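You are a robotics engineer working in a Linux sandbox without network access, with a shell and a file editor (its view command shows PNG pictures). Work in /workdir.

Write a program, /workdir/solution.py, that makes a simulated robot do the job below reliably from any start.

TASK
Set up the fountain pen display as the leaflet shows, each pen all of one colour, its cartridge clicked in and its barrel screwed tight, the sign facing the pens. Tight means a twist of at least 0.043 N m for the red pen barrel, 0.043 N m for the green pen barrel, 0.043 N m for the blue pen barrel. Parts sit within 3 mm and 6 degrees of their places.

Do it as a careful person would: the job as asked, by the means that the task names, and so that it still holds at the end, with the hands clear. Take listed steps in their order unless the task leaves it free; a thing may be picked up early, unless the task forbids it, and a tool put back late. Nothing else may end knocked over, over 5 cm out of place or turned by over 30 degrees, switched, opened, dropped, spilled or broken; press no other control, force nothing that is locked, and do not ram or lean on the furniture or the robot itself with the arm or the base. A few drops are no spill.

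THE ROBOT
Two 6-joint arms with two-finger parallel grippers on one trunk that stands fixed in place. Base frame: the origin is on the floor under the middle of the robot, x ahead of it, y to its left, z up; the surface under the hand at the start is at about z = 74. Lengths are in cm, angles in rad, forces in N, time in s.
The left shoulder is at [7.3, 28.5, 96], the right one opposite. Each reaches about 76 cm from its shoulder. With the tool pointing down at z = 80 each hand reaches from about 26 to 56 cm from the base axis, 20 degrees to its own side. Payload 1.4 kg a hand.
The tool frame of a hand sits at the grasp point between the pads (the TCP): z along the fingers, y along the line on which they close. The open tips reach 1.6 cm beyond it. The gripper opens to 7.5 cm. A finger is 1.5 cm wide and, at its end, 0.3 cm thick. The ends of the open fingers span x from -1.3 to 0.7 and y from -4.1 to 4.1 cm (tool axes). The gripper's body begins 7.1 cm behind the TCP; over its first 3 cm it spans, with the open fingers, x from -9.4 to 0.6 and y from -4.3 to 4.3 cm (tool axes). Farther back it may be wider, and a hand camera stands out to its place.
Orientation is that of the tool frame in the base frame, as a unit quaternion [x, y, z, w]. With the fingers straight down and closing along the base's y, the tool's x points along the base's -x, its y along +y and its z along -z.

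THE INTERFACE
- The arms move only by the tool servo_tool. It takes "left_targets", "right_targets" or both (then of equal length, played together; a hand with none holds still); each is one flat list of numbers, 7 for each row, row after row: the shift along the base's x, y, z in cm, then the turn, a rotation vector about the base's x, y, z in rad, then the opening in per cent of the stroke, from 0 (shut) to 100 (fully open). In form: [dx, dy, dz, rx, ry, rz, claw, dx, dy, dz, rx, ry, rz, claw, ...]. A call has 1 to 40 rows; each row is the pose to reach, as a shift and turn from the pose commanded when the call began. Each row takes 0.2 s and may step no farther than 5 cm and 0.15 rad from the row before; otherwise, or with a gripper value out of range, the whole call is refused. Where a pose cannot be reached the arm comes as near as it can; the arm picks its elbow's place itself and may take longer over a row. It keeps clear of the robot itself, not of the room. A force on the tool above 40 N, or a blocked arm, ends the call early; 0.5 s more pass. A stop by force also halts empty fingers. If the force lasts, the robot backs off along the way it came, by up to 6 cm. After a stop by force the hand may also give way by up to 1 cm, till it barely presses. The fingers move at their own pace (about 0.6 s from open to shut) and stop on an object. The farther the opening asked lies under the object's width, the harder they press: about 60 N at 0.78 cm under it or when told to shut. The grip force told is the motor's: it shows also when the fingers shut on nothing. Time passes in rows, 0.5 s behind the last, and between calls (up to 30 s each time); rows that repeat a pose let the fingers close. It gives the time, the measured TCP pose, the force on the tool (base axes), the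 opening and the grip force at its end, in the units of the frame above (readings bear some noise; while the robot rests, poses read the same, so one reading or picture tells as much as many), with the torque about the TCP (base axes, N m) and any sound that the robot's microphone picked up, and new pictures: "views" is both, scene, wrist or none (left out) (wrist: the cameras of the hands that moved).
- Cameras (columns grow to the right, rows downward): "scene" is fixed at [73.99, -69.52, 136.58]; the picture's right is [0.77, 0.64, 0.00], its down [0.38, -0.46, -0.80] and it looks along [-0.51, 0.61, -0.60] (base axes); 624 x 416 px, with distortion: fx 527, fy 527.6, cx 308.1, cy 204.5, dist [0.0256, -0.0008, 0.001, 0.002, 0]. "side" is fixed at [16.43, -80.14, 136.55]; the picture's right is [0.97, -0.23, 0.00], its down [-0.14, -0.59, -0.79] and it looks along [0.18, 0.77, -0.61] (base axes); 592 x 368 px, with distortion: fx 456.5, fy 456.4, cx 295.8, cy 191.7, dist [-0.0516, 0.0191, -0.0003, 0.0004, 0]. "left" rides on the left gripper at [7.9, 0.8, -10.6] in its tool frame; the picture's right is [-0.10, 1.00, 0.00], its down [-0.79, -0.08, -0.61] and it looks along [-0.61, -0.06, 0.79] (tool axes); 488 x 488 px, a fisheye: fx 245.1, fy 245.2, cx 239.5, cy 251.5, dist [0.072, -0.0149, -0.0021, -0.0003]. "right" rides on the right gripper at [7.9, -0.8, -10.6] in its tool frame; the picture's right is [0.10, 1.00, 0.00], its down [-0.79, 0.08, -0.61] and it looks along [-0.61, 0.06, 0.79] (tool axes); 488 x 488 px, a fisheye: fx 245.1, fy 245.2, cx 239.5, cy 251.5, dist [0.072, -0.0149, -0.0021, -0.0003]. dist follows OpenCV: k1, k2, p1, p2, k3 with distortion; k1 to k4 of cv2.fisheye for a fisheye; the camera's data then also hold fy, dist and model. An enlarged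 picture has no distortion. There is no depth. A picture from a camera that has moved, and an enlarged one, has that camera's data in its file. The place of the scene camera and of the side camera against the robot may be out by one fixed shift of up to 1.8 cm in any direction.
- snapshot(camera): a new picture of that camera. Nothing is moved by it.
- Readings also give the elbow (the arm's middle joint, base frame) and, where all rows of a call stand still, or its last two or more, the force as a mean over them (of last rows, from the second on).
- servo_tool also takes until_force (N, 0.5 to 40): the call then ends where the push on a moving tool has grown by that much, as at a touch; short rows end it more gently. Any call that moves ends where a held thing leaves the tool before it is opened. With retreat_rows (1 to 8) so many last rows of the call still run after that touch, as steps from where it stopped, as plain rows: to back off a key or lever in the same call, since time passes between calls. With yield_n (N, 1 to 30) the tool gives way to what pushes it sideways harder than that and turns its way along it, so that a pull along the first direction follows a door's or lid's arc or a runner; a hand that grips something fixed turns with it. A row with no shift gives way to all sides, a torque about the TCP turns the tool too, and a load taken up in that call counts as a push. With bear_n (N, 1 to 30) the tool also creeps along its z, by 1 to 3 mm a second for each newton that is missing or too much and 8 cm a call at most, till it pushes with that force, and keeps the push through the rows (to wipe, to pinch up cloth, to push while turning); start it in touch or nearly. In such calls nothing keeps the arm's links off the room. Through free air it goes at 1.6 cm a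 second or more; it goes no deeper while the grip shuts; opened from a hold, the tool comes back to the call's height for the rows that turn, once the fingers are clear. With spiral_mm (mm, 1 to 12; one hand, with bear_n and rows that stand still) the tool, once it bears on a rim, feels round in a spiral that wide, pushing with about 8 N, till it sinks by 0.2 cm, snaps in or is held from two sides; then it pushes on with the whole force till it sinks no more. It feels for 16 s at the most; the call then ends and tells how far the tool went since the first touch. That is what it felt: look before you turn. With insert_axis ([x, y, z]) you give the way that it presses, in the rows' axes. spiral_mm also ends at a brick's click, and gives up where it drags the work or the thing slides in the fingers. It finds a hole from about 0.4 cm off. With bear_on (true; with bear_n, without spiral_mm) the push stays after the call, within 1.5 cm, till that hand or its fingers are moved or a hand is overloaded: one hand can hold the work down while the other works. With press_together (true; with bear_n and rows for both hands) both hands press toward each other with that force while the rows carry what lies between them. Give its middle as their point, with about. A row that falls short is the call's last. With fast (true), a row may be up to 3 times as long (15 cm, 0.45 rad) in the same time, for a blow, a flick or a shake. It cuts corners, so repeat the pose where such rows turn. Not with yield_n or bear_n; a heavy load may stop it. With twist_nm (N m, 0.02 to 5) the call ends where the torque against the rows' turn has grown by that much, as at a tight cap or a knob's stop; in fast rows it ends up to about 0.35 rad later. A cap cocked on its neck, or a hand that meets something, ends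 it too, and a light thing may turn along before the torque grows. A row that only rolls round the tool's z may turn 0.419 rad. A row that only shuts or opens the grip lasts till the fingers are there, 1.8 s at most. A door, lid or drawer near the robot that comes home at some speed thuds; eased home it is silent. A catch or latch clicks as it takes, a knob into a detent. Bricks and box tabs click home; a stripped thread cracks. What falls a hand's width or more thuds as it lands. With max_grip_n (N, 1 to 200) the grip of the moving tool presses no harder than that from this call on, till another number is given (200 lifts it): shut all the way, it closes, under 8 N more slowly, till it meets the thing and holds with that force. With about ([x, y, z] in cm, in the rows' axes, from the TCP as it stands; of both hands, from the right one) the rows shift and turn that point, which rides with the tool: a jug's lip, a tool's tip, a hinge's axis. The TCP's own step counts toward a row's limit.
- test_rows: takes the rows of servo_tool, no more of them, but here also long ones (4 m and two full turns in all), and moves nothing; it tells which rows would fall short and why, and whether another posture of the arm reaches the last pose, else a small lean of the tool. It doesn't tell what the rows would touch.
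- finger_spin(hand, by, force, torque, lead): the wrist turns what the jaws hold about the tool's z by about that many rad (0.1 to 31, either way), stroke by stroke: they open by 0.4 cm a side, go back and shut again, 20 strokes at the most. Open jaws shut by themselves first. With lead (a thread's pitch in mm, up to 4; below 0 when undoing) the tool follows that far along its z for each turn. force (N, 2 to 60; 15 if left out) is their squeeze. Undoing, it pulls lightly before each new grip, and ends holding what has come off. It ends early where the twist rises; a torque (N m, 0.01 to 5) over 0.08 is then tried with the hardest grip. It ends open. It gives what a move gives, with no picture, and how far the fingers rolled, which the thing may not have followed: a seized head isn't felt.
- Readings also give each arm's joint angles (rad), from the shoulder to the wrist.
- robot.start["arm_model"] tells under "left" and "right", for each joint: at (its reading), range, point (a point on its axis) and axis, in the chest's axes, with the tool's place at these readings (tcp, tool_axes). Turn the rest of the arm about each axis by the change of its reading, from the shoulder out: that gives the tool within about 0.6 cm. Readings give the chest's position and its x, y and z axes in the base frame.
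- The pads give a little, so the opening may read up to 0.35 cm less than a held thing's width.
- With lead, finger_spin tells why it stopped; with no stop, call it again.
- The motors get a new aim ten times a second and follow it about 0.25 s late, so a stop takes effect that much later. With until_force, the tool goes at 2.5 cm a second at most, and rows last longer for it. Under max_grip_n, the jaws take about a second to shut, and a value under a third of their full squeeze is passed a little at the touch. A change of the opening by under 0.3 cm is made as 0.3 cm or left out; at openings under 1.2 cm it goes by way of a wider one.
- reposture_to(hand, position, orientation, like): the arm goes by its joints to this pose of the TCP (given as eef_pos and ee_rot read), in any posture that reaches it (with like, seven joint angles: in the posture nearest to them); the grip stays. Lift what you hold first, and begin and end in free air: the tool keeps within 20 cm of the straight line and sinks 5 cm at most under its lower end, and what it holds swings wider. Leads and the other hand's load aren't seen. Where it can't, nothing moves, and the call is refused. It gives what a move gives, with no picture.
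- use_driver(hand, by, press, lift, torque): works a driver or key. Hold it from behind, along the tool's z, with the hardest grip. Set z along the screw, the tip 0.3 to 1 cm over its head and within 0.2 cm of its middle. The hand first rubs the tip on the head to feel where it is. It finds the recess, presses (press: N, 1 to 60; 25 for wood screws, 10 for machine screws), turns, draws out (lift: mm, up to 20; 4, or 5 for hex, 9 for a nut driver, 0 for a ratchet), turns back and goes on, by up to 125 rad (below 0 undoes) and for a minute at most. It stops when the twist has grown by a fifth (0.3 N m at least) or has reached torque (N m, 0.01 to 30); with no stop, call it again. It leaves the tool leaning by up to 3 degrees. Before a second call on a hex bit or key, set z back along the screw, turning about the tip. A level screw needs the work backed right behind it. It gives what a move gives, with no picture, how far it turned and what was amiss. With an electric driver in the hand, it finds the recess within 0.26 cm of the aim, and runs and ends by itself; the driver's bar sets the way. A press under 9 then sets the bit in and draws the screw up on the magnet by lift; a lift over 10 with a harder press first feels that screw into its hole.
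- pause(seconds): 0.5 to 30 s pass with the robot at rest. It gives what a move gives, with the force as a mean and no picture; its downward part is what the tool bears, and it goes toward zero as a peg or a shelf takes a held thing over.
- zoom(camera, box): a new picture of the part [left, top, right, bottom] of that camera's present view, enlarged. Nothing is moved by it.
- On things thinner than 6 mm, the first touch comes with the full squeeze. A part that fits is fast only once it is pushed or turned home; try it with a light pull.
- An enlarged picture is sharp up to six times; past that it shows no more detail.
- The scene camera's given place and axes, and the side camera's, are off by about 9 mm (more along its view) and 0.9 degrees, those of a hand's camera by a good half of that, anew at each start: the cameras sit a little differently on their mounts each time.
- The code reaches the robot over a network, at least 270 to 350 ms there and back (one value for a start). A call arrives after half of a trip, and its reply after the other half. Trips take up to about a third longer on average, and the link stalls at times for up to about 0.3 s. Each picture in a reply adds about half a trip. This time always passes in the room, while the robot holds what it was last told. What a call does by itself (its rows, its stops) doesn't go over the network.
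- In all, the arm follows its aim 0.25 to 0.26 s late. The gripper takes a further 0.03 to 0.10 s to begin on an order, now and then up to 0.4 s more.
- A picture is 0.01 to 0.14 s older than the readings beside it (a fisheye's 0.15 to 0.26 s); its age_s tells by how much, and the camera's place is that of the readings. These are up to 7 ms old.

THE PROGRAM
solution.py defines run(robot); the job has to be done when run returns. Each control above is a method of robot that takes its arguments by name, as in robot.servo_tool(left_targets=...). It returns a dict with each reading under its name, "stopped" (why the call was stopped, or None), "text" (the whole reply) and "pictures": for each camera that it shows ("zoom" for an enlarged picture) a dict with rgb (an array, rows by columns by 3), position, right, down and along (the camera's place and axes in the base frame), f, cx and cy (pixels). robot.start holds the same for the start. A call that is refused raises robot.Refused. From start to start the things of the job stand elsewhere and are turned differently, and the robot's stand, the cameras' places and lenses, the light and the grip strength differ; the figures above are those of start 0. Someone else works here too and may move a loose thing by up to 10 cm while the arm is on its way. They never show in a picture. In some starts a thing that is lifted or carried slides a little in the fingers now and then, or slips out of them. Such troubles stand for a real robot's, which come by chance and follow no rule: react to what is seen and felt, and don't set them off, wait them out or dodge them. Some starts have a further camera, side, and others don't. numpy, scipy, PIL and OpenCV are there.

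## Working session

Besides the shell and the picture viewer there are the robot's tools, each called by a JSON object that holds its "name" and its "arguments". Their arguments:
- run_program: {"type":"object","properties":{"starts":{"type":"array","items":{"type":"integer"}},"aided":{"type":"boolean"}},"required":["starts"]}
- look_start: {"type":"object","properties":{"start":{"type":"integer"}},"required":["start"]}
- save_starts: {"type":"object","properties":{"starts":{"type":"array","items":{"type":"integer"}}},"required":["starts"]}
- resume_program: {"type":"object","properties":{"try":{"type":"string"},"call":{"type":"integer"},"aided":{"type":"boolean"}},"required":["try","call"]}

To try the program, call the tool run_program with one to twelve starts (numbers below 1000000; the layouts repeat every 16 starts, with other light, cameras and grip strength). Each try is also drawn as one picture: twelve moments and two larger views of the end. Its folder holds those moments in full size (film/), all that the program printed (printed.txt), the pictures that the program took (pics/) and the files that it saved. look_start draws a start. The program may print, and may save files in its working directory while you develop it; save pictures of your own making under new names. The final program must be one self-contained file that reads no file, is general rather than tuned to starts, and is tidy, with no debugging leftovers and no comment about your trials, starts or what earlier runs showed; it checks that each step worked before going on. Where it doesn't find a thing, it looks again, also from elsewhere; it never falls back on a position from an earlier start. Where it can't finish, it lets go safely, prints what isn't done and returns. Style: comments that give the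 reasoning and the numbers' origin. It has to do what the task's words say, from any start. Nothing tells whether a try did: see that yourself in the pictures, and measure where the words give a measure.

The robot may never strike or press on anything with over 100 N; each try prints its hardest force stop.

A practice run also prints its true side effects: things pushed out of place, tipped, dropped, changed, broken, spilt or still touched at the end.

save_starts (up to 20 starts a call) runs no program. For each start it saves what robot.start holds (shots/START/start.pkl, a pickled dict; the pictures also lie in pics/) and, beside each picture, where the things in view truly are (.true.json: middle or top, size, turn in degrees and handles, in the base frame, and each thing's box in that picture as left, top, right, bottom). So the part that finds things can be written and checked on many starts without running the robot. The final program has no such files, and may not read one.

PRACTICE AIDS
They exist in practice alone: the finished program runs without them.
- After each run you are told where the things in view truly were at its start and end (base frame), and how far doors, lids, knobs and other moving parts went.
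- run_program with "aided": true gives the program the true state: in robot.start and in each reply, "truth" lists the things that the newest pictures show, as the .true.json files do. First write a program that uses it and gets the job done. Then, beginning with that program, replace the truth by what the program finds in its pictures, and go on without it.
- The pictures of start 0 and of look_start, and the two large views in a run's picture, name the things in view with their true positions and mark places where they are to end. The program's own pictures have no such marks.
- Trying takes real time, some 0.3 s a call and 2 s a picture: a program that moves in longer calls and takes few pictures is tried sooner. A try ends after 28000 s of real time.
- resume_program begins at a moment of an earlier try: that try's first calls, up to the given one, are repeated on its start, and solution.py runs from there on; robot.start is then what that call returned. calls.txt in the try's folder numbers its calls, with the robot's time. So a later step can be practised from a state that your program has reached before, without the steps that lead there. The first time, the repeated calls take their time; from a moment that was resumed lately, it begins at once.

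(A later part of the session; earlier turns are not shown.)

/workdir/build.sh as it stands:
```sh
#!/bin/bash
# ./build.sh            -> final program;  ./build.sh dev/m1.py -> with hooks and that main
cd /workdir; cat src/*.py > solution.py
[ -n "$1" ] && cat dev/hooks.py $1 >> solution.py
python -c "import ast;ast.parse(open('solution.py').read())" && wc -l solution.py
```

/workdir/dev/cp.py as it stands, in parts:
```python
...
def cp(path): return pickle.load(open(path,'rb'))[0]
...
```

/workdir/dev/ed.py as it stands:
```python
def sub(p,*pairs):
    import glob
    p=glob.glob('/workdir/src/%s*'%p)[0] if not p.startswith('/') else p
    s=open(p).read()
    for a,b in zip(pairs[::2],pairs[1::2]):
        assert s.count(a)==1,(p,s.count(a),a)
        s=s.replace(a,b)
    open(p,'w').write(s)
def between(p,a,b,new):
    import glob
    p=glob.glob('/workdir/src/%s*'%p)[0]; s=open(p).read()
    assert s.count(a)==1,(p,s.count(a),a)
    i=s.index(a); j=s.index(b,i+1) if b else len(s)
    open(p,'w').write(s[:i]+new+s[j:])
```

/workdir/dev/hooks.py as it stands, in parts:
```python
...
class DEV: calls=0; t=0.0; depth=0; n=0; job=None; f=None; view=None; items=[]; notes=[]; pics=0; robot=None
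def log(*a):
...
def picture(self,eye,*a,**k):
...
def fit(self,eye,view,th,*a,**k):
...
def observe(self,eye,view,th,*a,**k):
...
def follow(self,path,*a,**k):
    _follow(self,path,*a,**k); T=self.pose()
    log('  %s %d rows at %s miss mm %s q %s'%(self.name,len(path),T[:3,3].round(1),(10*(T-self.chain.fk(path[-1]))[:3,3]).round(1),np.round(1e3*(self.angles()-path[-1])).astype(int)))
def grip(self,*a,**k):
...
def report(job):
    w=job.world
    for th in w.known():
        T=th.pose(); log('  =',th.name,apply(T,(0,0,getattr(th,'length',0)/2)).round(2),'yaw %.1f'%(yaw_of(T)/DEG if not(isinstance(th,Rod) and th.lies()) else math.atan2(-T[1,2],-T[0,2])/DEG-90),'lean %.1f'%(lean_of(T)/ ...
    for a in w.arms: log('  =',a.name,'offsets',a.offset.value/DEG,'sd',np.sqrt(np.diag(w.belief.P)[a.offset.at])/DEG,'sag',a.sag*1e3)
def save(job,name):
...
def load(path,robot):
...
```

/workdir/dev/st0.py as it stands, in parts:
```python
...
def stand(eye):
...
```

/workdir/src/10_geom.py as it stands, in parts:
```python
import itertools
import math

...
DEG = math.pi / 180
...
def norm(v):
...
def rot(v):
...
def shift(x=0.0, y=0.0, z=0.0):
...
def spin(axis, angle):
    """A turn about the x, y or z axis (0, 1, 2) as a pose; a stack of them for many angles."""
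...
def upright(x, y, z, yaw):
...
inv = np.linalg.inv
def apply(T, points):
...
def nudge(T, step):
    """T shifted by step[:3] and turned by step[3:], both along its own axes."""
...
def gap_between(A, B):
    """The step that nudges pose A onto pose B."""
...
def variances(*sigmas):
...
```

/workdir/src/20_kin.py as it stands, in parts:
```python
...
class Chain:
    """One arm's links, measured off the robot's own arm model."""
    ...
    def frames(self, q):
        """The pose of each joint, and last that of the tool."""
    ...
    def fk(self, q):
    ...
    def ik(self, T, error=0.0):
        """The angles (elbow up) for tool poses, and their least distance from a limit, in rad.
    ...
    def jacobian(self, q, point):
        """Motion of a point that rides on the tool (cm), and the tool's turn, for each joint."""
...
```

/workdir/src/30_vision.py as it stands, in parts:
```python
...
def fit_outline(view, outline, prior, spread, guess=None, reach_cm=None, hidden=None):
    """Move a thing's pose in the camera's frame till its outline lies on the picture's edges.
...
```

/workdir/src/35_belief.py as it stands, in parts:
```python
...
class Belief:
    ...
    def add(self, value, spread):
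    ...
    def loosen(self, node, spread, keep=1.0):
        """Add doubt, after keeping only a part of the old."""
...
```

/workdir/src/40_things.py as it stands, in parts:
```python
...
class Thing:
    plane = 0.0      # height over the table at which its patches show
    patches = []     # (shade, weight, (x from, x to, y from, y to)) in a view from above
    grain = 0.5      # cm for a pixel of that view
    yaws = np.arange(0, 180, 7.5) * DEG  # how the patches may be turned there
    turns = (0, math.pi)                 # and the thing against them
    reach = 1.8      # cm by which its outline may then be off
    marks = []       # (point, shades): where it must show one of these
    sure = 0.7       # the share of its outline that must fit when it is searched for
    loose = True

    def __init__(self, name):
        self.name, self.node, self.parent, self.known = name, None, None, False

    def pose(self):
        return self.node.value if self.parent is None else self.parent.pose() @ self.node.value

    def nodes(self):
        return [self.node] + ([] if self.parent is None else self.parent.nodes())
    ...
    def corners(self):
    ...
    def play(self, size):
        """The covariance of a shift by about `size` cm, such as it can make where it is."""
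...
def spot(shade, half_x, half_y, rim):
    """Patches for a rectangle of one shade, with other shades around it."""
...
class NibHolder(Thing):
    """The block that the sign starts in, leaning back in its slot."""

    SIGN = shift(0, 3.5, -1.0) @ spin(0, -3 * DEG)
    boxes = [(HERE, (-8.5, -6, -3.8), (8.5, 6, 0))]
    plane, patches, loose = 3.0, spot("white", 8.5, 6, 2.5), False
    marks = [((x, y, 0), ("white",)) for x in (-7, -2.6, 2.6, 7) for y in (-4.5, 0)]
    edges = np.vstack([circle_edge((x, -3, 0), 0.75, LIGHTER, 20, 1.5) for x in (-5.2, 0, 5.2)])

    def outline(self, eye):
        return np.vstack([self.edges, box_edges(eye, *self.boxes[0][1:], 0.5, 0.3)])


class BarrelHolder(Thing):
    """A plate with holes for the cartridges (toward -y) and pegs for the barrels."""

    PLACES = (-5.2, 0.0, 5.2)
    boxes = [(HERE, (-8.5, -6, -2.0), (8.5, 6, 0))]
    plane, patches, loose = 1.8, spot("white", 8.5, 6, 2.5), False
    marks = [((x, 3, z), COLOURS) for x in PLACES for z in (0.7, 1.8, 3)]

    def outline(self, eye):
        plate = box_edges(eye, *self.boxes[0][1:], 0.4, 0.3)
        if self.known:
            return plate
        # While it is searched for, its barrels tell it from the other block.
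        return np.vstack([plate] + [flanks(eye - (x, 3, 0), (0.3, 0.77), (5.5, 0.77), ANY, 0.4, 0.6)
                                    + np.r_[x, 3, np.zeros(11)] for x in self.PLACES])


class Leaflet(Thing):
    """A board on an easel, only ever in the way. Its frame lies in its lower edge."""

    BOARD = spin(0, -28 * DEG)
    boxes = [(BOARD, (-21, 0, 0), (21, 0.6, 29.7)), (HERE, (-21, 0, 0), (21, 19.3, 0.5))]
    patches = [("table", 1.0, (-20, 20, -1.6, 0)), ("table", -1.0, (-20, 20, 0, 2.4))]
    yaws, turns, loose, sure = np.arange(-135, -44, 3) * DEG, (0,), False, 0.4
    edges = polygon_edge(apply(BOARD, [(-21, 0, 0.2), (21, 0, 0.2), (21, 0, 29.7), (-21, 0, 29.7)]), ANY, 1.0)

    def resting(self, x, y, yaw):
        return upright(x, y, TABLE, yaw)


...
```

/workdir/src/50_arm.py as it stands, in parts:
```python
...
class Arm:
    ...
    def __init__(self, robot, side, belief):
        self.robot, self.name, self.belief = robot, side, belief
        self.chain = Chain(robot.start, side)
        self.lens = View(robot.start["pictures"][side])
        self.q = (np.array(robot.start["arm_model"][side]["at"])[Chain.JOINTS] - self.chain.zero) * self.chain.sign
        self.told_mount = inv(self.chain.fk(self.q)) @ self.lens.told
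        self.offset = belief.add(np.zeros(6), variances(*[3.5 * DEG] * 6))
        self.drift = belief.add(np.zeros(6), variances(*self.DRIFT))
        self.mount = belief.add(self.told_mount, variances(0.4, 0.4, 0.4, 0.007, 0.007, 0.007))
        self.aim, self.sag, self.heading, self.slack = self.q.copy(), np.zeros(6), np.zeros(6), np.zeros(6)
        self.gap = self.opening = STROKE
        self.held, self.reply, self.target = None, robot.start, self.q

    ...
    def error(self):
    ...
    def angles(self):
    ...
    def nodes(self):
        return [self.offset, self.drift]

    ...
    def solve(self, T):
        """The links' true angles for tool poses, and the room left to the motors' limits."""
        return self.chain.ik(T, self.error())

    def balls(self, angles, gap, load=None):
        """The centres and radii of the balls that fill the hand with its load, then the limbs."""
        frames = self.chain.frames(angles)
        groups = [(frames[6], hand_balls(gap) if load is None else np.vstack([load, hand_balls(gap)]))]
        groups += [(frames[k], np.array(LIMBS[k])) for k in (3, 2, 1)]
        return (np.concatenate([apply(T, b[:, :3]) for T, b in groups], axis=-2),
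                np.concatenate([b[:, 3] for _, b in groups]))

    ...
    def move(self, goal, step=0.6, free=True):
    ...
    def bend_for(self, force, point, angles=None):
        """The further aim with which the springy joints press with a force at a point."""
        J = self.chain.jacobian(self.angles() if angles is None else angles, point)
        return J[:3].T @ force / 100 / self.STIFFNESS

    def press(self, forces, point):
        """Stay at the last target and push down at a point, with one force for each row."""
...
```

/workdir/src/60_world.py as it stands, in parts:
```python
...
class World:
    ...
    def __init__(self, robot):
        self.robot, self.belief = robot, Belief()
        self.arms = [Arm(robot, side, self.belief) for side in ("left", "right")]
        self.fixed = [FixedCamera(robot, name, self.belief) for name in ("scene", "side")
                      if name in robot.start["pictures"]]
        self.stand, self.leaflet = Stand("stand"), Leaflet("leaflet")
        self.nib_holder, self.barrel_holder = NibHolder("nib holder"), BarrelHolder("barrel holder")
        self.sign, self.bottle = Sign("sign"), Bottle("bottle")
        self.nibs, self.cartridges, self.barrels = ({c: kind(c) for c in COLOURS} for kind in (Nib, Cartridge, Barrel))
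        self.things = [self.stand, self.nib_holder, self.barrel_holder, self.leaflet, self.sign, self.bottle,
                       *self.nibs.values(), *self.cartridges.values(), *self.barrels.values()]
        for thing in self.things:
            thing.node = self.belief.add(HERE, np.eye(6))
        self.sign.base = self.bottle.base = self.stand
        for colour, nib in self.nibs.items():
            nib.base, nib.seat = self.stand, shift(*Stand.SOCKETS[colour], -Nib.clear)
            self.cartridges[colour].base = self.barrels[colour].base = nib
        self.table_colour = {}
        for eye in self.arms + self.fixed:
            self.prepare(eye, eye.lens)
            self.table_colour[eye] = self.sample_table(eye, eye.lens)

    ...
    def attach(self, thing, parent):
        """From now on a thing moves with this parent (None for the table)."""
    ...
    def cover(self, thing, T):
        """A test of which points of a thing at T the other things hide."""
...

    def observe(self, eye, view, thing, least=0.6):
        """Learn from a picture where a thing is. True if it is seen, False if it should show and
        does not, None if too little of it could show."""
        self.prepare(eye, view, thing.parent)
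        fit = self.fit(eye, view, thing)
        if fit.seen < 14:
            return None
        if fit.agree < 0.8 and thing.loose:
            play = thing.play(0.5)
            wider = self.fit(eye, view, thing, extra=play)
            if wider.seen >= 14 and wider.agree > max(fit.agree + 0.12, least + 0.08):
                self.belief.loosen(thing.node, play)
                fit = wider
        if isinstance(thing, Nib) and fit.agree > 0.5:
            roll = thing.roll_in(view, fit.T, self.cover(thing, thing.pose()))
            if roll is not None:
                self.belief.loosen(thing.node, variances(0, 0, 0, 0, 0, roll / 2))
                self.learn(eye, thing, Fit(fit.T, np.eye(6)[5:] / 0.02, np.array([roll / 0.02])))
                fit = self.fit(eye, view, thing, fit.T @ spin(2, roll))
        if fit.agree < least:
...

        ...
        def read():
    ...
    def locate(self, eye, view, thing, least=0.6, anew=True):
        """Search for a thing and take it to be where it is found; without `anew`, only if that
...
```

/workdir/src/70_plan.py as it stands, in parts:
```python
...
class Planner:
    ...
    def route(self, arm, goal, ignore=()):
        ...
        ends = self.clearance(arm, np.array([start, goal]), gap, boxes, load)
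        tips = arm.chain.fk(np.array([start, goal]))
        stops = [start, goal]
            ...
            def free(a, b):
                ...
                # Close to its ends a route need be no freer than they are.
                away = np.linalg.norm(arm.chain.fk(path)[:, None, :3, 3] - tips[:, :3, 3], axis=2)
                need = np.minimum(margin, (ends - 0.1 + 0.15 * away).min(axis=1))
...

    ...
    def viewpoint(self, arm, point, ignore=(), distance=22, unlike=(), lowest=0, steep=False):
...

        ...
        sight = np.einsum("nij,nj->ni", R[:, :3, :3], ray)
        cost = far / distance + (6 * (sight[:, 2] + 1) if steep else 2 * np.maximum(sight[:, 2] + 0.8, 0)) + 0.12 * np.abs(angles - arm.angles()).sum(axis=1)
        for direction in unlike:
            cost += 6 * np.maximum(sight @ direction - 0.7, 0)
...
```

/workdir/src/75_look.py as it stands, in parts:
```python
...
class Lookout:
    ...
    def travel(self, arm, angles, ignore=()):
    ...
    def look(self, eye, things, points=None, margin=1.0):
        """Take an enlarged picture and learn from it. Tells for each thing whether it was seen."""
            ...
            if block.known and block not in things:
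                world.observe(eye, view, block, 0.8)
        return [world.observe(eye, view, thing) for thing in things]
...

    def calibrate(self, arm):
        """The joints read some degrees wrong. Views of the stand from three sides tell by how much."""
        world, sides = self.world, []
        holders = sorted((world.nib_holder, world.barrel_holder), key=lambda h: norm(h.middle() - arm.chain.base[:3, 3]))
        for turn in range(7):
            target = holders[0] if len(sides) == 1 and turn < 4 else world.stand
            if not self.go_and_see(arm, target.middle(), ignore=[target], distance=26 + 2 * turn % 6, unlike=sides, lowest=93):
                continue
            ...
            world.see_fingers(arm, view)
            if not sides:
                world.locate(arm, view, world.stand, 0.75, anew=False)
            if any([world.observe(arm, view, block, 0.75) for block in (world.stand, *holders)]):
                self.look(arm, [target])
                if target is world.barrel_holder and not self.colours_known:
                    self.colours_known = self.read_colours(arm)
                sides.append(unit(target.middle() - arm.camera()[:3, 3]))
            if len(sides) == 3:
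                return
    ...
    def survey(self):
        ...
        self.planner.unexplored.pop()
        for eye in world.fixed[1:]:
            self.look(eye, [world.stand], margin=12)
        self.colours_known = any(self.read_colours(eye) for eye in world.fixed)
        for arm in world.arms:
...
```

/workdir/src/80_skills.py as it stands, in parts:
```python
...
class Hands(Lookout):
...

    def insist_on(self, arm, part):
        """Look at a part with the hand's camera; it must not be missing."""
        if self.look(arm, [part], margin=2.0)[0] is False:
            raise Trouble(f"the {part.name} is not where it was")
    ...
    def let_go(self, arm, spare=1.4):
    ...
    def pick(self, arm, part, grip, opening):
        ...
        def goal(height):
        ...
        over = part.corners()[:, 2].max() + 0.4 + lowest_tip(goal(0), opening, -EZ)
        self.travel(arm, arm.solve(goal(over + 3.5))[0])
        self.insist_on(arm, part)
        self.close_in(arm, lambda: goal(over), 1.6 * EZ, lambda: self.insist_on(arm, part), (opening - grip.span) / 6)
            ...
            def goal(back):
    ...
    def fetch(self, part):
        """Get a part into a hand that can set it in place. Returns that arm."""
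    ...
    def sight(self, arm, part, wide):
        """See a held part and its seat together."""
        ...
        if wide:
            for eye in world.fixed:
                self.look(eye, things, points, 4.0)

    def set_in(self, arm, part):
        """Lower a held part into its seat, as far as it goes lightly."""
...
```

```bash
cd /workdir && cat > dev/an8.py <<'EOF'
exec(open('/workdir/dev/cp.py').read())
for s in (0,13):
    run='runs/016_start%d'%s; job=cp(run+'/cp_end.pkl'); w=job.world; TH={t.name:t for t in w.things}; out=[]
    for an,tn,q,slack,head,T,v in pickle.load(open(run+'/views.pkl','rb')):
        v.rgb=v.rgb.astype(np.float32); th=TH[tn]; best=None; rng=np.random.default_rng(0)
        for k in range(8):
            g=nudge(T,rng.normal(size=6)*np.r_[0.6,0.6,0.3,0,0,0.01]*(k>0))
            f=fit_outline(v,th.outline,g,variances(1.5,1.5,1.5,.04,.04,.04),None,1.2,w.cover(th,th.pose()))
            if best is None or f.score>best.score: best=f
        out.append((an,tn,q,slack,head,best.T,best.rows,best.rest,best.agree))
        print(an[0],tn[0],'%.2f/%d'%(best.agree,best.seen),(10*gap_between(T,best.T)[:3]).round(0),end='; ')
    pickle.dump(out,open(run+'/free.pkl','wb')); print('\n')
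EOF
python dev/an8.py
```

```text
l n 1.00/152 [-1. -2. -0.]; l n 0.99/116 [ 0.  1. -1.]; l n 0.98/194 [-3.  2. -1.]; l n 0.98/214 [-1.  1.  0.]; l n 1.00/175 [-4. -1. -2.]; l n 1.00/187 [-2. -1. -2.]; l n 0.99/169 [-1. -0. -1.]; l n 0.99/194 [-3.  2.  0.]; l s 0.99/301 [-3. -2.  1.]; l s 1.00/318 [-1. -1.  1.]; l s 0.95/318 [-1.  0.  0.]; l s 0.99/298 [-1. -0.  1.]; l s 1.00/297 [-3.  1.  1.]; l s 0.98/318 [-2. -2.  2.]; l s 0.99/318 [-1.  0.  2.]; l s 0.99/233 [ 1.  1. -1.]; l b 0.92/195 [4. 0. 7.]; l b 0.75/155 [-9. -1.  9.]; l b 0.75/159 [-5. -1.  9.]; r b 1.00/108 [7. 4. 4.]; r b 0.96/94 [6. 1. 2.]; r b 0.95/172 [8. 2. 5.]; r b 1.00/184 [ 4. -2. -0.]; r b 1.00/148 [3. 1. 2.]; r b 0.91/173 [6. 3. 3.]; r b 1.00/82 [6. 1. 3.]; r b 0.93/192 [11. -1.  3.]; r s 1.00/318 [-1.  3. -1.]; r s 0.99/318 [-1.  1. -2.]; r s 1.00/318 [ 0. -1.  2.]; r s 1.00/318 [-3.  1. -2.]; r s 0.99/318 [-0.  1. -1.]; r s 1.00/318 [1. 1. 0.]; r s 0.99/303 [ 3. -1.  3.]; r s 0.98/306 [-0. -2.  4.]; r n 0.98/200 [-3. -5.  4.]; r n 0.97/226 [-4. -6.  5.]; r n 0.96/222 [-5. -4.  3.]; 

l n 1.00/123 [-2.  1.  1.]; l n 0.96/215 [-1.  1.  1.]; l n 0.99/247 [-1.  4. -2.]; l n 0.95/206 [-0.  3. -3.]; l n 0.99/193 [-1.  1. -4.]; l n 0.98/171 [-1.  5.  0.]; l n 0.95/201 [-1. -0. -0.]; l n 0.87/247 [-2.  5. -1.]; l s 1.00/276 [-2. -0.  1.]; l s 0.99/318 [-2.  0.  4.]; l s 1.00/318 [-3. -4.  6.]; l s 1.00/283 [-2. -1.  0.]; l s 0.97/318 [0. 0. 2.]; l s 1.00/318 [-1. -2.  1.]; l s 1.00/318 [-4. -4.  5.]; l s 0.99/318 [-2. -2.  3.]; l b 0.96/147 [ 1. -2.  3.]; l b 0.96/157 [ 3. -1.  5.]; l b 0.93/170 [ 3. -1.  5.]; r b 1.00/96 [ 1. -2. -1.]; r b 1.00/107 [-1. -2. -3.]; r b 1.00/171 [-1. -3. -5.]; r b 0.93/164 [-1. -2. -1.]; r b 0.97/162 [ 0. -2.  0.]; r b 0.93/190 [ 2. -1. -1.]; r b 0.97/164 [-1. -2. -3.]; r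 b 0.99/172 [ 0. -1. -2.]; r s 1.00/284 [ 4.  0. -0.]; r s 0.99/318 [1. 0. 3.]; r s 0.98/318 [ 1. -2.  2.]; r s 1.00/317 [ 2. -0.  4.]; r s 0.98/304 [ 2. -0.  0.]; r s 0.97/318 [2. 0. 0.]; r s 1.00/318 [1. 1. 0.]; r s 0.99/308 [ 1.  1. -1.]; r n 0.97/186 [-5. -2.  4.]; r n 0.99/192 [-3. -1.  8.]; r n 0.96/191 [-5. -0.  2.]; 
```

```bash
cd /workdir && cat > dev/an9.py <<'EOF'
exec(open('/workdir/dev/cp.py').read())
from scipy.optimize import least_squares
def grav(ch,q):
    F=ch.frames(q); tau=np.zeros(6)
    for k,m,c in ((1,1.2,(0,0,13)),(2,1.0,(-3,0,12)),(3,0.5,(-3,0,5)),(5,0.9,(-1,0,6))):
        J=ch.jacobian(q,apply(F[k],c))[:3]; tau[:k+1]+=(J[2]*-9.81*m/100)[:k+1]
    return tau
for s in (0,13):
    run='runs/016_start%d'%s; job=cp(run+'/cp_end.pkl'); w=job.world; TH={t.name:t for t in w.things}; A={a.name:a for a in w.arms}
    D=[d for d in pickle.load(open(run+'/free.pkl','rb')) if d[-1]>0.9]
    tr={0:[(44.3,-6.9,69),(39.9,25.7,-101),(32.7,-35.1,-88)],13:[(57.6,-3.5,93),(41.4,21,-69),(49.2,-29.3,-55)]}[s]
    names=['stand','nib holder','barrel holder']; Z=[78,77.8,76]
    G=[grav(A[d[0]].chain,d[2]) for d in D]; GM={n:np.mean([g for g,d in zip(G,D) if d[0]==n],axis=0) for n in A}; QM={n:np.mean([d[2] for d in D if d[0]==n],axis=0) for n in A}
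    def model(x,use):
        B={n:upright(t[0]+x[3*k],t[1]+x[3*k+1],Z[k],t[2]*DEG+x[3*k+2]) for k,(n,t) in enumerate(zip(names,tr))}
        out=[]
        for d,g in zip(D,G):
            a=A[d[0]]; p=x[9+42*(d[0]=='right'):][:42]
            q=d[2]+d[3]+p[:6]+p[12:18]*(d[2]-QM[d[0]])+p[18:24]*(g-GM[d[0]])
            T=a.chain.base@pose(rot(p[27:30]),p[24:27]); 
            L=[l.copy() for l in a.chain.links]; L[2][2,3]+=p[30]; L[3][2,3]+=p[31]; L[4][2,3]+=p[32]; L[1][0,3]+=p[33]; L[3][1,3]+=p[34]
            for k in range(6): T=T@L[k]@(spin(0,p[36+k]) if k<4 else spin(2 if k==4 else 1,p[36+k]))@spin(Chain.AXES[k],q[k])
            cam=T@shift(*a.chain.tool)@nudge(a.told_mount,p[6:12])
            out.append(gap_between(d[5],inv(cam)@B[d[1]]))
        return out
    for label,use in (('offs',[]),('scale',[2]),('grav',[3]),('base',[4]),('links',[5]),('twist',[6]),('scale+grav',[2,3]),('all',[2,3,4,5,6])):
        sd=np.r_[[.03,.03,.005]*3,np.tile(np.r_[[.1]*6,[.4]*3,[.007]*3,[.02]*6,[.002,.002,.002,.02,.02,.02],[.3]*3,[.01]*3,[.3]*6,[.01]*6],2)]
        on=np.r_[np.ones(9,bool),np.tile(np.repeat([k in [0,1]+use for k in range(7)],6),2)]
        W=[np.linalg.inv(np.linalg.cholesky(np.eye(len(d[6]))+d[6]@variances(.08,.08,.08,.004,.004,.004)@d[6].T)) for d in D]
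        def full(y): x=np.zeros(93); x[on]=y*sd[on]; return x
        def res(y): return np.r_[np.concatenate([Wk@(d[6]@m-d[7]) for d,m,Wk in zip(D,model(full(y),use),W)]),y]
        r=least_squares(res,np.zeros(on.sum()),max_nfev=6); x=full(r.x); m=np.array(model(x,use))
        print(s,label,'chi2 %.0f/%d'%(2*r.cost,6*len(D)),'rms mm',(10*m[:,:3].std(axis=0)).round(1),'deg',(m[:,3:].std(axis=0)/DEG).round(2))
        if len(use)==1: print('    ',(1e3*x[9+6*use[0]:][:6]).round(1),(1e3*x[51+6*use[0]:][:6]).round(1))
        if not use: print('    off',x[9:15]/DEG,x[51:57]/DEG,'\n    filt',[a.offset.value/DEG for a in w.arms])
EOF
time python dev/an9.py
```

```text
0 offs chi2 1833/216 rms mm [3.1 2.8 2.6] deg [0.36 0.5  0.15]
    off [-0.25  0.91 -1.28  1.43 -0.26  7.89] [-0.86  2.01 -2.62  4.35  0.21 -1.55] 
    filt [array([-0.99,  0.34, -0.23,  0.85, -0.49,  7.58]), array([-0.51,  1.23, -1.36,  3.93,  0.45, -0.94])]
0 scale chi2 867/216 rms mm [1.7 1.8 2.2] deg [0.38 0.45 0.4 ]
     [-13.9  -1.7  -3.2 -13.9  -1.6   0.4] [-27.1 -23.3  -7.3 -18.6  -2.5  -3.1]
0 grav chi2 1454/216 rms mm [3.  2.2 2.3] deg [0.32 0.49 0.17]
     [ -0.    0.1   1.4   4.4 -13.4  -4.3] [-0.  -1.6 -2.  22.2 -6.7 -0.1]
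0 base chi2 163/216 rms mm [0.6 0.6 0.7] deg [0.22 0.17 0.1 ]
     [ 525.8 -383.6  -46.    -0.6  -20.    -0. ] [1623.2  203.4 -714.6    2.   -17.4    0. ]
0 links chi2 1138/216 rms mm [2.7 1.8 1.4] deg [0.51 0.35 0.17]
     [  91.9  -49.1 -400.6  351.6 -265.     0. ] [ -17.5  520.4 -853.1  731.6  692.3    0. ]
0 twist chi2 1290/216 rms mm [2.6 2.4 2.6] deg [0.31 0.4  0.22]
     [  7.    1.6 -13.7  -4.9  14.   -4.4] [  3.2  -6.8  20.8   0.4 -15.5   1.9]
0 scale+grav chi2 789/216 rms mm [1.8 1.7 1.9] deg [0.3  0.46 0.41]
0 all chi2 110/216 rms mm [0.6 0.5 0.5] deg [0.13 0.13 0.08]
13 offs chi2 793/222 rms mm [1.8 1.5 2. ] deg [0.54 0.46 0.17]
    off [-1.92 -0.1   0.93 -2.17 -3.18  5.48] [-0.92  1.22 -1.32  2.28 -0.56 -0.22] 
    filt [array([-2.92, -0.1 , -0.4 , -1.38, -3.41,  5.75]), array([-1.26, -0.02,  0.56,  1.72, -0.  , -0.06])]
13 scale chi2 424/222 rms mm [0.9 1.  1.6] deg [0.54 0.35 0.25]
     [-1.   9.6 -3.1 -0.5 -6.2 -1.1] [-14.1   6.    1.7 -14.9  -3.4   0.2]
13 grav chi2 579/222 rms mm [1.6 1.3 1.7] deg [0.49 0.36 0.19]
     [ 0.   2.2 -1.3 -0.1 17.7 -3.9] [ 0.   0.7 -0.7 10.6 -9.3 -0.9]
13 base chi2 179/222 rms mm [0.6 0.7 0.9] deg [0.4  0.2  0.12]
     [-950.5 -262.5  194.8    0.1  -12.6   -0.2] [ 706.1  -70.8 -422.1   -5.2  -18.3   -0.1]
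13 links chi2 559/222 rms mm [1.5 1.2 1.6] deg [0.54 0.37 0.16]
     [ 269.8 -135.3  308.4 -631.   -64.1   -0. ] [ 227.6  306.4 -537.8 -296.5  260.3    0. ]
13 twist chi2 480/222 rms mm [1.3 1.1 1.7] deg [0.4  0.38 0.15]
     [ 9.3 -6.9 -3.6 -7.1  6.9 -4.4] [-10.9  -0.2  18.    2.8 -16.4  -4.4]
13 scale+grav chi2 384/222 rms mm [0.9 1.  1.3] deg [0.52 0.35 0.24]
13 all chi2 129/222 rms mm [0.4 0.5 0.9] deg [0.36 0.14 0.08]
real	0m23.647s
user	0m30.422s
sys	0m0.075s
```

```bash
cd /workdir && grep -n 'chain\.' src/[5-9]*.py | grep -v 'chain.base\|chain.zero' | cut -c1-170; python - <<'EOF'
exec(open('/workdir/dev/ed.py').read())
sub('10','import itertools\n','import copy\nimport itertools\n')
sub('50','''        self.offset = belief.add(''','''        # Measured with the cameras: an arm's foot is out by up to 1.6 cm and a degree, a joint by 8 degrees.
        self.foot = belief.add(self.chain.base, variances(0.9, 0.6, 0.6, 0.01, 0.016, 0.001))
        self.offset = belief.add(''','''    def pose(self):
        return self.chain.fk(self.angles())
''','''    def links(self):
        """The chain as it truly stands, not as the robot takes it to."""
        links = copy.copy(self.chain)
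        links.base = self.foot.value
        return links

    def pose(self):
        return self.links().fk(self.angles())
''','return [self.offset, self.drift]','return [self.foot, self.offset, self.drift]',
'return self.chain.ik(T, self.error())','return self.links().ik(T, self.error())',
'frames = self.chain.frames(angles)','frames = self.links().frames(angles)',
'J = self.chain.jacobian(self.angles() if','J = self.links().jacobian(self.angles() if')
sub('70','tips = arm.chain.fk(','tips = arm.links().fk(','np.linalg.norm(arm.chain.fk(path)','np.linalg.norm(arm.links().fk(path)',
'''        cost = far / distance + (6 * (sight[:, 2] + 1) if steep else 2 * np.maximum(sight[:, 2] + 0.8, 0)) + 0.12 * np.abs(angles - arm.angles()).sum(axis=1)
''','''        cost = far / distance + slant + 0.12 * np.abs(angles - arm.angles()).sum(axis=1)
        cost += 6 * (sight[:, 2] + 1) if steep else 2 * np.maximum(sight[:, 2] + 0.8, 0)
''')
sub('/workdir/dev/hooks.py','T-self.chain.fk(path[-1])','T-self.links().fk(path[-1])',"'sag',a.sag*1e3)","'foot',gap_between(a.chain.base,a.foot.value)*(1,1,1,1e3,1e3,1e3))")
sub('60','''    def observe(self, eye, view, thing, least=0.6):''','''    def observe(self, eye, view, thing, least=0.6, widen=True):''','''        if fit.agree < 0.8 and thing.loose:''','''        if fit.agree < 0.8 and widen:''')
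sub('40','''    loose = True
''','','''    plane, patches, loose = 3.0, spot("white", 8.5, 6, 2.5), False''','''    plane, patches = 3.0, spot("white", 8.5, 6, 2.5)''',
'''    plane, patches, loose = 1.8, spot("white", 8.5, 6, 2.5), False''','''    plane, patches = 1.8, spot("white", 8.5, 6, 2.5)''',
'''    yaws, turns, loose, sure = np.arange(-135, -44, 3) * DEG, (0,), False, 0.4''','''    yaws, turns, sure = np.arange(-135, -44, 3) * DEG, (0,), 0.4''')
sub('75','world.observe(eye, view, block, 0.8)','world.observe(eye, view, block, 0.8, widen=False)',
'''            if not sides:
                world.locate(arm, view, world.stand, 0.75, anew=False)
            if any([world.observe(arm, view, block, 0.75) for block in (world.stand, *holders)]):
                self.look(arm, [target])
''','''            if self.recognise(arm, view, target):
                for block in {world.stand, *holders} - {target}:
                    world.observe(arm, view, block, 0.85, widen=False)
                self.look(arm, [target])
''','''    def calibrate(self, arm):
        """The joints read some degrees wrong. Views of the stand from three sides tell by how much."""''',
'''    def recognise(self, eye, view, block):
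        """Learn from a known block how a camera stands, however far out that is."""
        return self.world.observe(eye, view, block, 0.85, widen=False) or self.world.locate(eye, view, block, 0.8, anew=False)

    def calibrate(self, arm):
        """The joints read some degrees wrong. Views of the blocks from four sides tell by how much."""''',
'''        for turn in range(7):
            target = holders[0] if len(sides) == 1 and turn < 4 else world.stand
''','''        for turn in range(8):
            target = holders[0] if turn in (1, 2, 5) else world.stand
''','''            if len(sides) == 3:''','''            if len(sides) == 4:''',
'''        for eye in world.fixed[1:]:
            self.look(eye, [world.stand], margin=12)
''','''        for eye in world.fixed:
            self.recognise(eye, world.picture(eye, world.stand.corners(), 5), world.stand)
''','''for block in {world.stand, *holders} - {target}:
                    world.observe(arm, view, block, 0.85, widen=False)''','''for block in (world.stand, *holders):
                    if block is not target:
                        world.observe(arm, view, block, 0.85, widen=False)''')
sub('80','''    def insist_on(self, arm, part):
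        """Look at a part with the hand's camera; it must not be missing."""
        if self.look(arm, [part], margin=2.0)[0] is False:''','''    def insist_on(self, arm, part, wide=False):
        """Look at a part with the hand's camera, first with the block that it stands in if `wide`.
        It must not be missing."""
        block = [part.parent] if wide and isinstance(part.parent, Thing) else []
        if self.look(arm, block + [part], margin=7.0 if block else 2.0)[-1] is False:''',
'''        self.travel(arm, arm.solve(goal(over + 3.5))[0])
        self.insist_on(arm, part)''','''        self.travel(arm, arm.solve(goal(over + 3.5))[0])
        self.insist_on(arm, part, wide=True)''')
EOF
cat > dev/m2.py <<'EOF'
def main(robot):
    job=DEV.job=Hands(robot); job.survey(); save(job,'survey'); report(job)
    w=job.world
    nib=w.nibs['red']; c=w.cartridges['red']
    arm=job.fetch(nib)
    job.set_in(arm,nib)
    arm.press([2,4,5,3,0,0],nib.pose()[:3,3])
    w.attach(nib,w.stand); job.let_go(arm); arm.move(shift(z=3)@arm.pose(),0.5)
    job.sight(arm,nib,True)
    log('rel',inv(w.stand.pose())@nib.pose()); save(job,'nib1')
    arm=job.fetch(c); save(job,'fetched')
    for e in w.fixed: job.look(e,[c])
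    job.set_in(arm,c); save(job,'in')
    for f in (2,4,6,8,10,13,16,19,22):
        arm.press([f,f],c.pose()[:3,3]); log('F',f,(inv(nib.pose())@c.pose())[:3,3],arm.reply[arm.name+'_wrist_force'],arm.gap)
        if 'click' in arm.reply['text']: log(arm.reply['text']); break
    arm.press(np.linspace(f,0,8),c.pose()[:3,3])
    w.belief.loosen(c.node,c.play(0.2)); job.sight(arm,c,True)
    log('rel',inv(nib.pose())@c.pose())
    w.attach(c,nib); job.let_go(arm); arm.move(shift(z=3)@arm.pose(),0.5)
    job.sight(arm,c,True)
    log('rel',inv(nib.pose())@c.pose()); save(job,'c1')
EOF
./build.sh dev/m2.py
```

```text
src/50_arm.py:26:        self.told_mount = inv(self.chain.fk(self.q)) @ self.lens.told
src/50_arm.py:43:        return self.chain.fk(self.angles())
src/50_arm.py:56:        return self.chain.ik(T, self.error())
src/50_arm.py:60:        frames = self.chain.frames(angles)
src/50_arm.py:76:        place = self.chain.fk(q)[:3, 3]
src/50_arm.py:77:        J = self.chain.jacobian(q, place)[:3]
src/50_arm.py:82:        self.q = self.chain.ik(view.told @ inv(self.told_mount))[0]
src/50_arm.py:87:        start, rows = self.chain.fk(self.aim), []
src/50_arm.py:88:        for T in self.chain.fk(aims):
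src/50_arm.py:134:            step, last = np.abs(gap_between(self.chain.fk(out[-1]), self.chain.fk(aim))), out[-1]
src/50_arm.py:141:        length = np.linalg.norm(np.diff(self.chain.fk(np.linspace(a, b, 8))[:, :3, 3], axis=0), axis=1).sum()
src/50_arm.py:178:        J = self.chain.jacobian(self.angles() if angles is None else angles, point)
src/70_plan.py:184:        tips = arm.chain.fk(np.array([start, goal]))
src/70_plan.py:199:                away = np.linalg.norm(arm.chain.fk(path)[:, None, :3, 3] - tips[:, :3, 3], axis=2)
2209 solution.py
```

{"name": "run_program", "arguments": {"starts": [0]}}

```text
start 0: the program ran to its end; ended at 271 s after 135 calls; force stops 0; side effects: wj ink red is still touched; picture: runs/017_start0/film.png
truly, at the start (base frame, cm): wooden pen stand middle [44.3, -6.9, 76.0], turned 69.0 degrees; red nib unit middle [27.9, 26.2, 74.7], turned 131.0 degrees; green nib unit middle [21.9, -2.6, 74.7], turned -111.0 degrees; blue nib unit middle [50.8, 26.6, 74.7], turned -18.0 degrees; header sign middle [43.5, 25.0, 80.6], turned -101.0 degrees; square ink bottle middle [30.3, -7.1, 76.8], turned -156.0 degrees; red ink cartridge middle [29.9, -40.4, 76.9], turned -88.0 degrees; red pen barrel middle [35.7, -35.0, 80.2], turned -88.0 degrees; green ink cartridge middle [29.6, -30.0, 76.9], turned -88.0 degrees; green pen barrel middle [35.6, -29.8, 80.2], turned -88.0 degrees; blue ink cartridge middle [29.7, -35.2, 76.9], turned -88.0 degrees; blue pen barrel middle [35.9, -40.2, 80.2], turned -88.0 degrees; barrel holder middle [32.7, -35.1, 75.8], turned -88.0 degrees; nib holder middle [39.9, 25.7, 75.9], turned -101.0 degrees; fountain pen leaflet middle [68.9, -10.6, 87.3], turned -87.0 degrees
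truly, at the end (base frame, cm): wooden pen stand middle [44.3, -6.9, 76.0], turned 69.0 degrees; red nib unit middle [42.8, -16.2, 77.8], turned -51.0 degrees; green nib unit middle [21.9, -2.6, 74.7], turned -111.0 degrees; blue nib unit middle [50.8, 26.6, 74.7], turned -18.0 degrees; header sign middle [43.5, 25.0, 80.6], turned -101.0 degrees; square ink bottle middle [30.3, -7.1, 76.8], turned -156.0 degrees; red ink cartridge middle [43.2, -16.3, 82.6], turned 70.0 degrees; red pen barrel middle [35.7, -35.0, 80.2], turned -88.0 degrees; green ink cartridge middle [29.6, -30.0, 76.9], turned -88.0 degrees; green pen barrel middle [35.6, -29.8, 80.2], turned -88.0 degrees; blue ink cartridge middle [29.7, -35.2, 76.9], turned -88.0 degrees; blue pen barrel middle [35.9, -40.2, 80.2], turned -88.0 degrees; barrel holder middle [32.7, -35.1, 75.8], turned -88.0 degrees; fountain pen leaflet middle [68.9, -10.6, 87.3], turned -87.0 degrees; nib holder middle [39.9, 25.7, 75.9], turned -101.0 degrees
EXC Trouble('the red cartridge does not go into its place')
calls 135 pics 75 t 270 cpu 16
```

```bash
cd /workdir && grep -c MISS runs/017_start0/log.txt; grep 'offsets' runs/017_start0/log.txt | cut -c12-200; dev/L 017 'fetch red cart' | head -80; python dev/mont.py dev/a.png 4 x0.7 $(ls runs/017_start0/ov/*.jpg | tail -n 18 | head -12)
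```

```text
2
  = left offsets [ 1.2  -0.23  0.76  0.56 -0.21  7.47] sd [0.37 0.35 0.57 0.51 0.26 0.21] foot [-0.92 -0.54  0.05  5.06 -4.86 -0.03]
  = right offsets [ 0.87  0.41  0.46  3.61  0.01 -1.25] sd [0.39 0.48 1.12 1.13 0.26 0.25] foot [  1.47   0.36  -0.07  -3.93 -13.44   0.03]
  = left offsets [ 0.81 -0.19  0.38  0.84 -0.26  7.48] sd [0.32 0.33 0.31 0.31 0.21 0.18] foot [-0.72 -0.56 -0.02  3.33 -3.93 -0.04]
  = right offsets [ 0.82  0.06  0.16  4.31  0.3  -1.11] sd [0.32 0.34 0.22 0.23 0.15 0.16] foot [  1.44   0.32  -0.46   1.09 -12.31   0.05]
/workdir/runs/017_start0
 93 187 > fetch red cartridge
 93 187 > pick right red cartridge grip(tilt 10 w 0.70 span 0.70 c 0.0) 2.20
 94 197 right 23 rows at [30.1 -40.1 84.7] miss mm [2.2 -1.9 3.3] q [-1 -5 -10 5 2 -3]
 95 197 right sees barrel holder 1.00/67 su 2.1 d [0.6 1.8 -0.3] r [0.1 -0.1 0.1]
 95 197 right sees red cartridge 0.83/63 su 0.5 d [0.1 0.7 1.4] r [0.5 0.2 -0]
 95 197 > close_in right [0 0 1.6] 0.25
 96 200 right 8 rows at [29.7 -40 80.8] miss mm [-0.1 1.2 -0.2] q [2 -2 3 -2 -4 1]
 97 200 right sees barrel holder 1.00/23 su 1.0 d [0.2 0.3 -0.1] r [0.1 -0 0]
 97 200 right sees red cartridge 0.86/63 su 1.3 d [-0 0.5 -1] r [-0.1 0 -0]
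 98 202 right 4 rows at [29.7 -40.1 78.8] miss mm [-0.2 -0.2 -0.1] q [1 4 -5 6 2 -2]
 98 202 > shut_on right red cartridge 0.70 25
 99 204 right grip (0, 25) -> gap 0.59 force 22.9
 100 207 right 10 rows at [29.5 -39.9 83.1] miss mm [-1.1 1 -1.9] q [1 2 7 -5 -1 2]
 100 207 > check_hold right
 101 207 right sees barrel holder 1.00/28 su 1.3 d [-1.2 0.1 0.4] r [-0.1 0.1 -0]
 101 207 right sees red cartridge 0.86/47 su 0.7 d [0.1 -0.6 -0.4] r [0.1 0.5 -0]
 101 207 CHECKPOINT fetched 101
 102 207 scene sees barrel holder 1.00/38 su 0.9 d [0 0 0] r [0 -0 -0]
 102 207 scene sees red cartridge 0.69/33 su 1.4 d [1 -1 -0.5] r [-0.1 -0.2 0]
 103 207 side sees barrel holder 0.84/17 su 0.8 d [0.2 -0 0] r [0 -0 0]
 103 207 > set_in right red cartridge
 104 217 right 25 rows at [42.3 -15.8 86.8] miss mm [-1 -2.1 0.5] q [-2 -3 2 5 5 3]
 104 217 > check_hold right
 105 217 right sees stand 1.00/78 su 0.5 d [0.2 -1.1 -0.1] r [0.1 0.1 0]
 105 217 right sees red cartridge 0.90/47 su 0.9 d [0.1 -0 0.2] r [0.2 -0.1 -0]
 105 217 > sight right red cartridge True
 106 217 right sees stand 1.00/277 su 1.3 d [-0.1 -0 -0.2] r [0 0 -0]
 106 217 right sees red nib unit 0.84/105 su 0.8 d [-0.1 0 -0] r [0 -0 0]
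 106 217 right sees red cartridge 0.92/41 su 1.2 d [-0 -0 0.1] r [0 0 0]
 107 217 scene sees stand 1.00/181 su 0.8 d [0 0 -0] r [-0 -0 -0]
 107 217 scene roll -0.4
 107 217 scene sees red nib unit 0.98/105 su 0.6 d [-0 -0 -0] r [-0 -0 -0]
 107 217 scene sees red cartridge 0.75/27 su 1.3 d [-0.3 -0.3 -0.1] r [-0.1 -0.1 -0]
 108 217 side sees stand 1.00/182 su 0.6 d [-0 0 -0.1] r [-0 0 -0]
 108 217 side roll -0.6
 108 217 side sees red nib unit 0.97/105 su 0.7 d [-0 -0 -0] r [-0 -0 -0]
 108 217 side sees red cartridge 0.92/41 su 1.0 d [-0.1 -0.1 -0.1] r [-0.1 0 -0]
 108 217 > close_in right [0 0 1.5] 0.12
 109 222 right 6 rows at [42.6 -15.4 85] miss mm [2.5 1.7 2.6] q [0 -1 -9 1 -3 -1]
 109 222 > sight right red cartridge True
 110 222 right sees stand 1.00/265 su 2.5 d [0 2.2 0.5] r [-0.2 -0.2 -0]
 110 222 right roll 2.0
 110 222 right sees red nib unit 0.83/96 su 0.7 d [0 0.1 0] r [0 -0 -0]
 110 222 right sees red cartridge 0.95/42 su 1.1 d [-0 -0 0] r [-0 -0 -0]
 111 222 scene sees stand 0.99/137 su 0.8 d [0 0 0] r [-0 -0 0]
 111 222 scene roll -0.8
 111 222 scene sees red nib unit 0.98/99 su 0.6 d [-0 0 -0] r [0 -0 -0.1]
 111 222 scene sees red cartridge 0.84/28 su 0.9 d [0 0 0] r [-0 -0 0]
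 112 222 side sees stand 1.00/143 su 0.4 d [0 0 0] r [0 0 -0]
 112 222 side roll -0.9
 112 222 side sees red nib unit 0.97/103 su 0.7 d [-0 -0 -0] r [-0 -0 -0]
 112 222 side sees red cartridge 0.76/42 su 1.1 d [-0.1 0 0.1] r [-0 -0 -0]
 113 226 right 7 rows at [42.4 -15.5 84.8] miss mm [0.6 0.8 0.7] q [-1 0 -2 0 -4 2]
 113 226 > sight right red cartridge True
 114 226 right sees stand 1.00/261 su 1.6 d [0 0.2 0.1] r [-0 -0 -0]
 114 226 right roll 1.6
 114 226 right sees red nib unit 0.80/93 su 1.0 d [0 0 0] r [0 -0 -0]
 114 226 right sees red cartridge 0.90/43 su 1.0 d [-0 -0 0] r [0 0 -0]
 115 226 scene sees stand 1.00/130 su 0.7 d [0 0 0] r [-0 -0 0]
 115 226 scene roll -0.7
 115 226 scene sees red nib unit 0.97/98 su 0.7 d [-0 0 -0] r [0 -0 -0.1]
 115 226 scene sees red cartridge 1.00/28 su 1.8 d [-0.2 0.5 1] r [0.2 -0.3 -0]
 116 226 side sees stand 1.00/144 su 0.8 d [0 0 -0.1] r [-0 0 -0]
 116 226 side roll -0.2
 116 226 side sees red nib unit 0.96/94 su 0.7 d [-0 -0 -0] r [-0 -0 -0]
 116 226 side sees red cartridge 0.77/44 su 0.6 d [0.3 -0.1 -0.8] r [-0.4 1.3 0]
 117 230 right 9 rows at [42.6 -15.7 84.3] miss mm [1.9 -1.5 13] q [-1 -21 -24 40 8 -9]
 117 230 > sight right red cartridge False
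 118 230 right sees stand 0.95/75 su 2.0 d [0.4 -0.6 0] r [0.1 0 0]
 118 230 right roll 0.6
 118 230 right sees red nib unit 0.92/87 su 0.7 d [0.9 -0.7 0.1] r [-2.8 -0.8 -0.1]
 118 230 right sees red cartridge 0.84/49 su 1.6 d [0.1 0.3 0.1] r [0.4 -0.6 0.2]
 119 234 right 10 rows at [42.9 -15.7 84.3] miss mm [2.4 -1.2 14.4] q [-1 -23 -26 41 9 -5]
 120 236 right 10 rows at [43 -15.6 84.3] miss mm [2.6 -0.9 14.3] q [-2 -25 -23 36 3 -9]
 121 239 right 10 rows at [42.9 -15.7 84.3] miss mm [2.5 -1.3 14.3] q [-3 -25 -22 36 5 -5]
 121 239 > sight right red cartridge False
 122 239 right sees stand 0.98/82 su 1.4 d [0.2 0.3 0.5] r [-0 -0.1 -0]
 122 239 right roll 0.7
 122 239 right sees red nib unit 0.88/86 su 2.1 d [-0 -0.1 -0] r [-0.3 0.1 -0.1]
```

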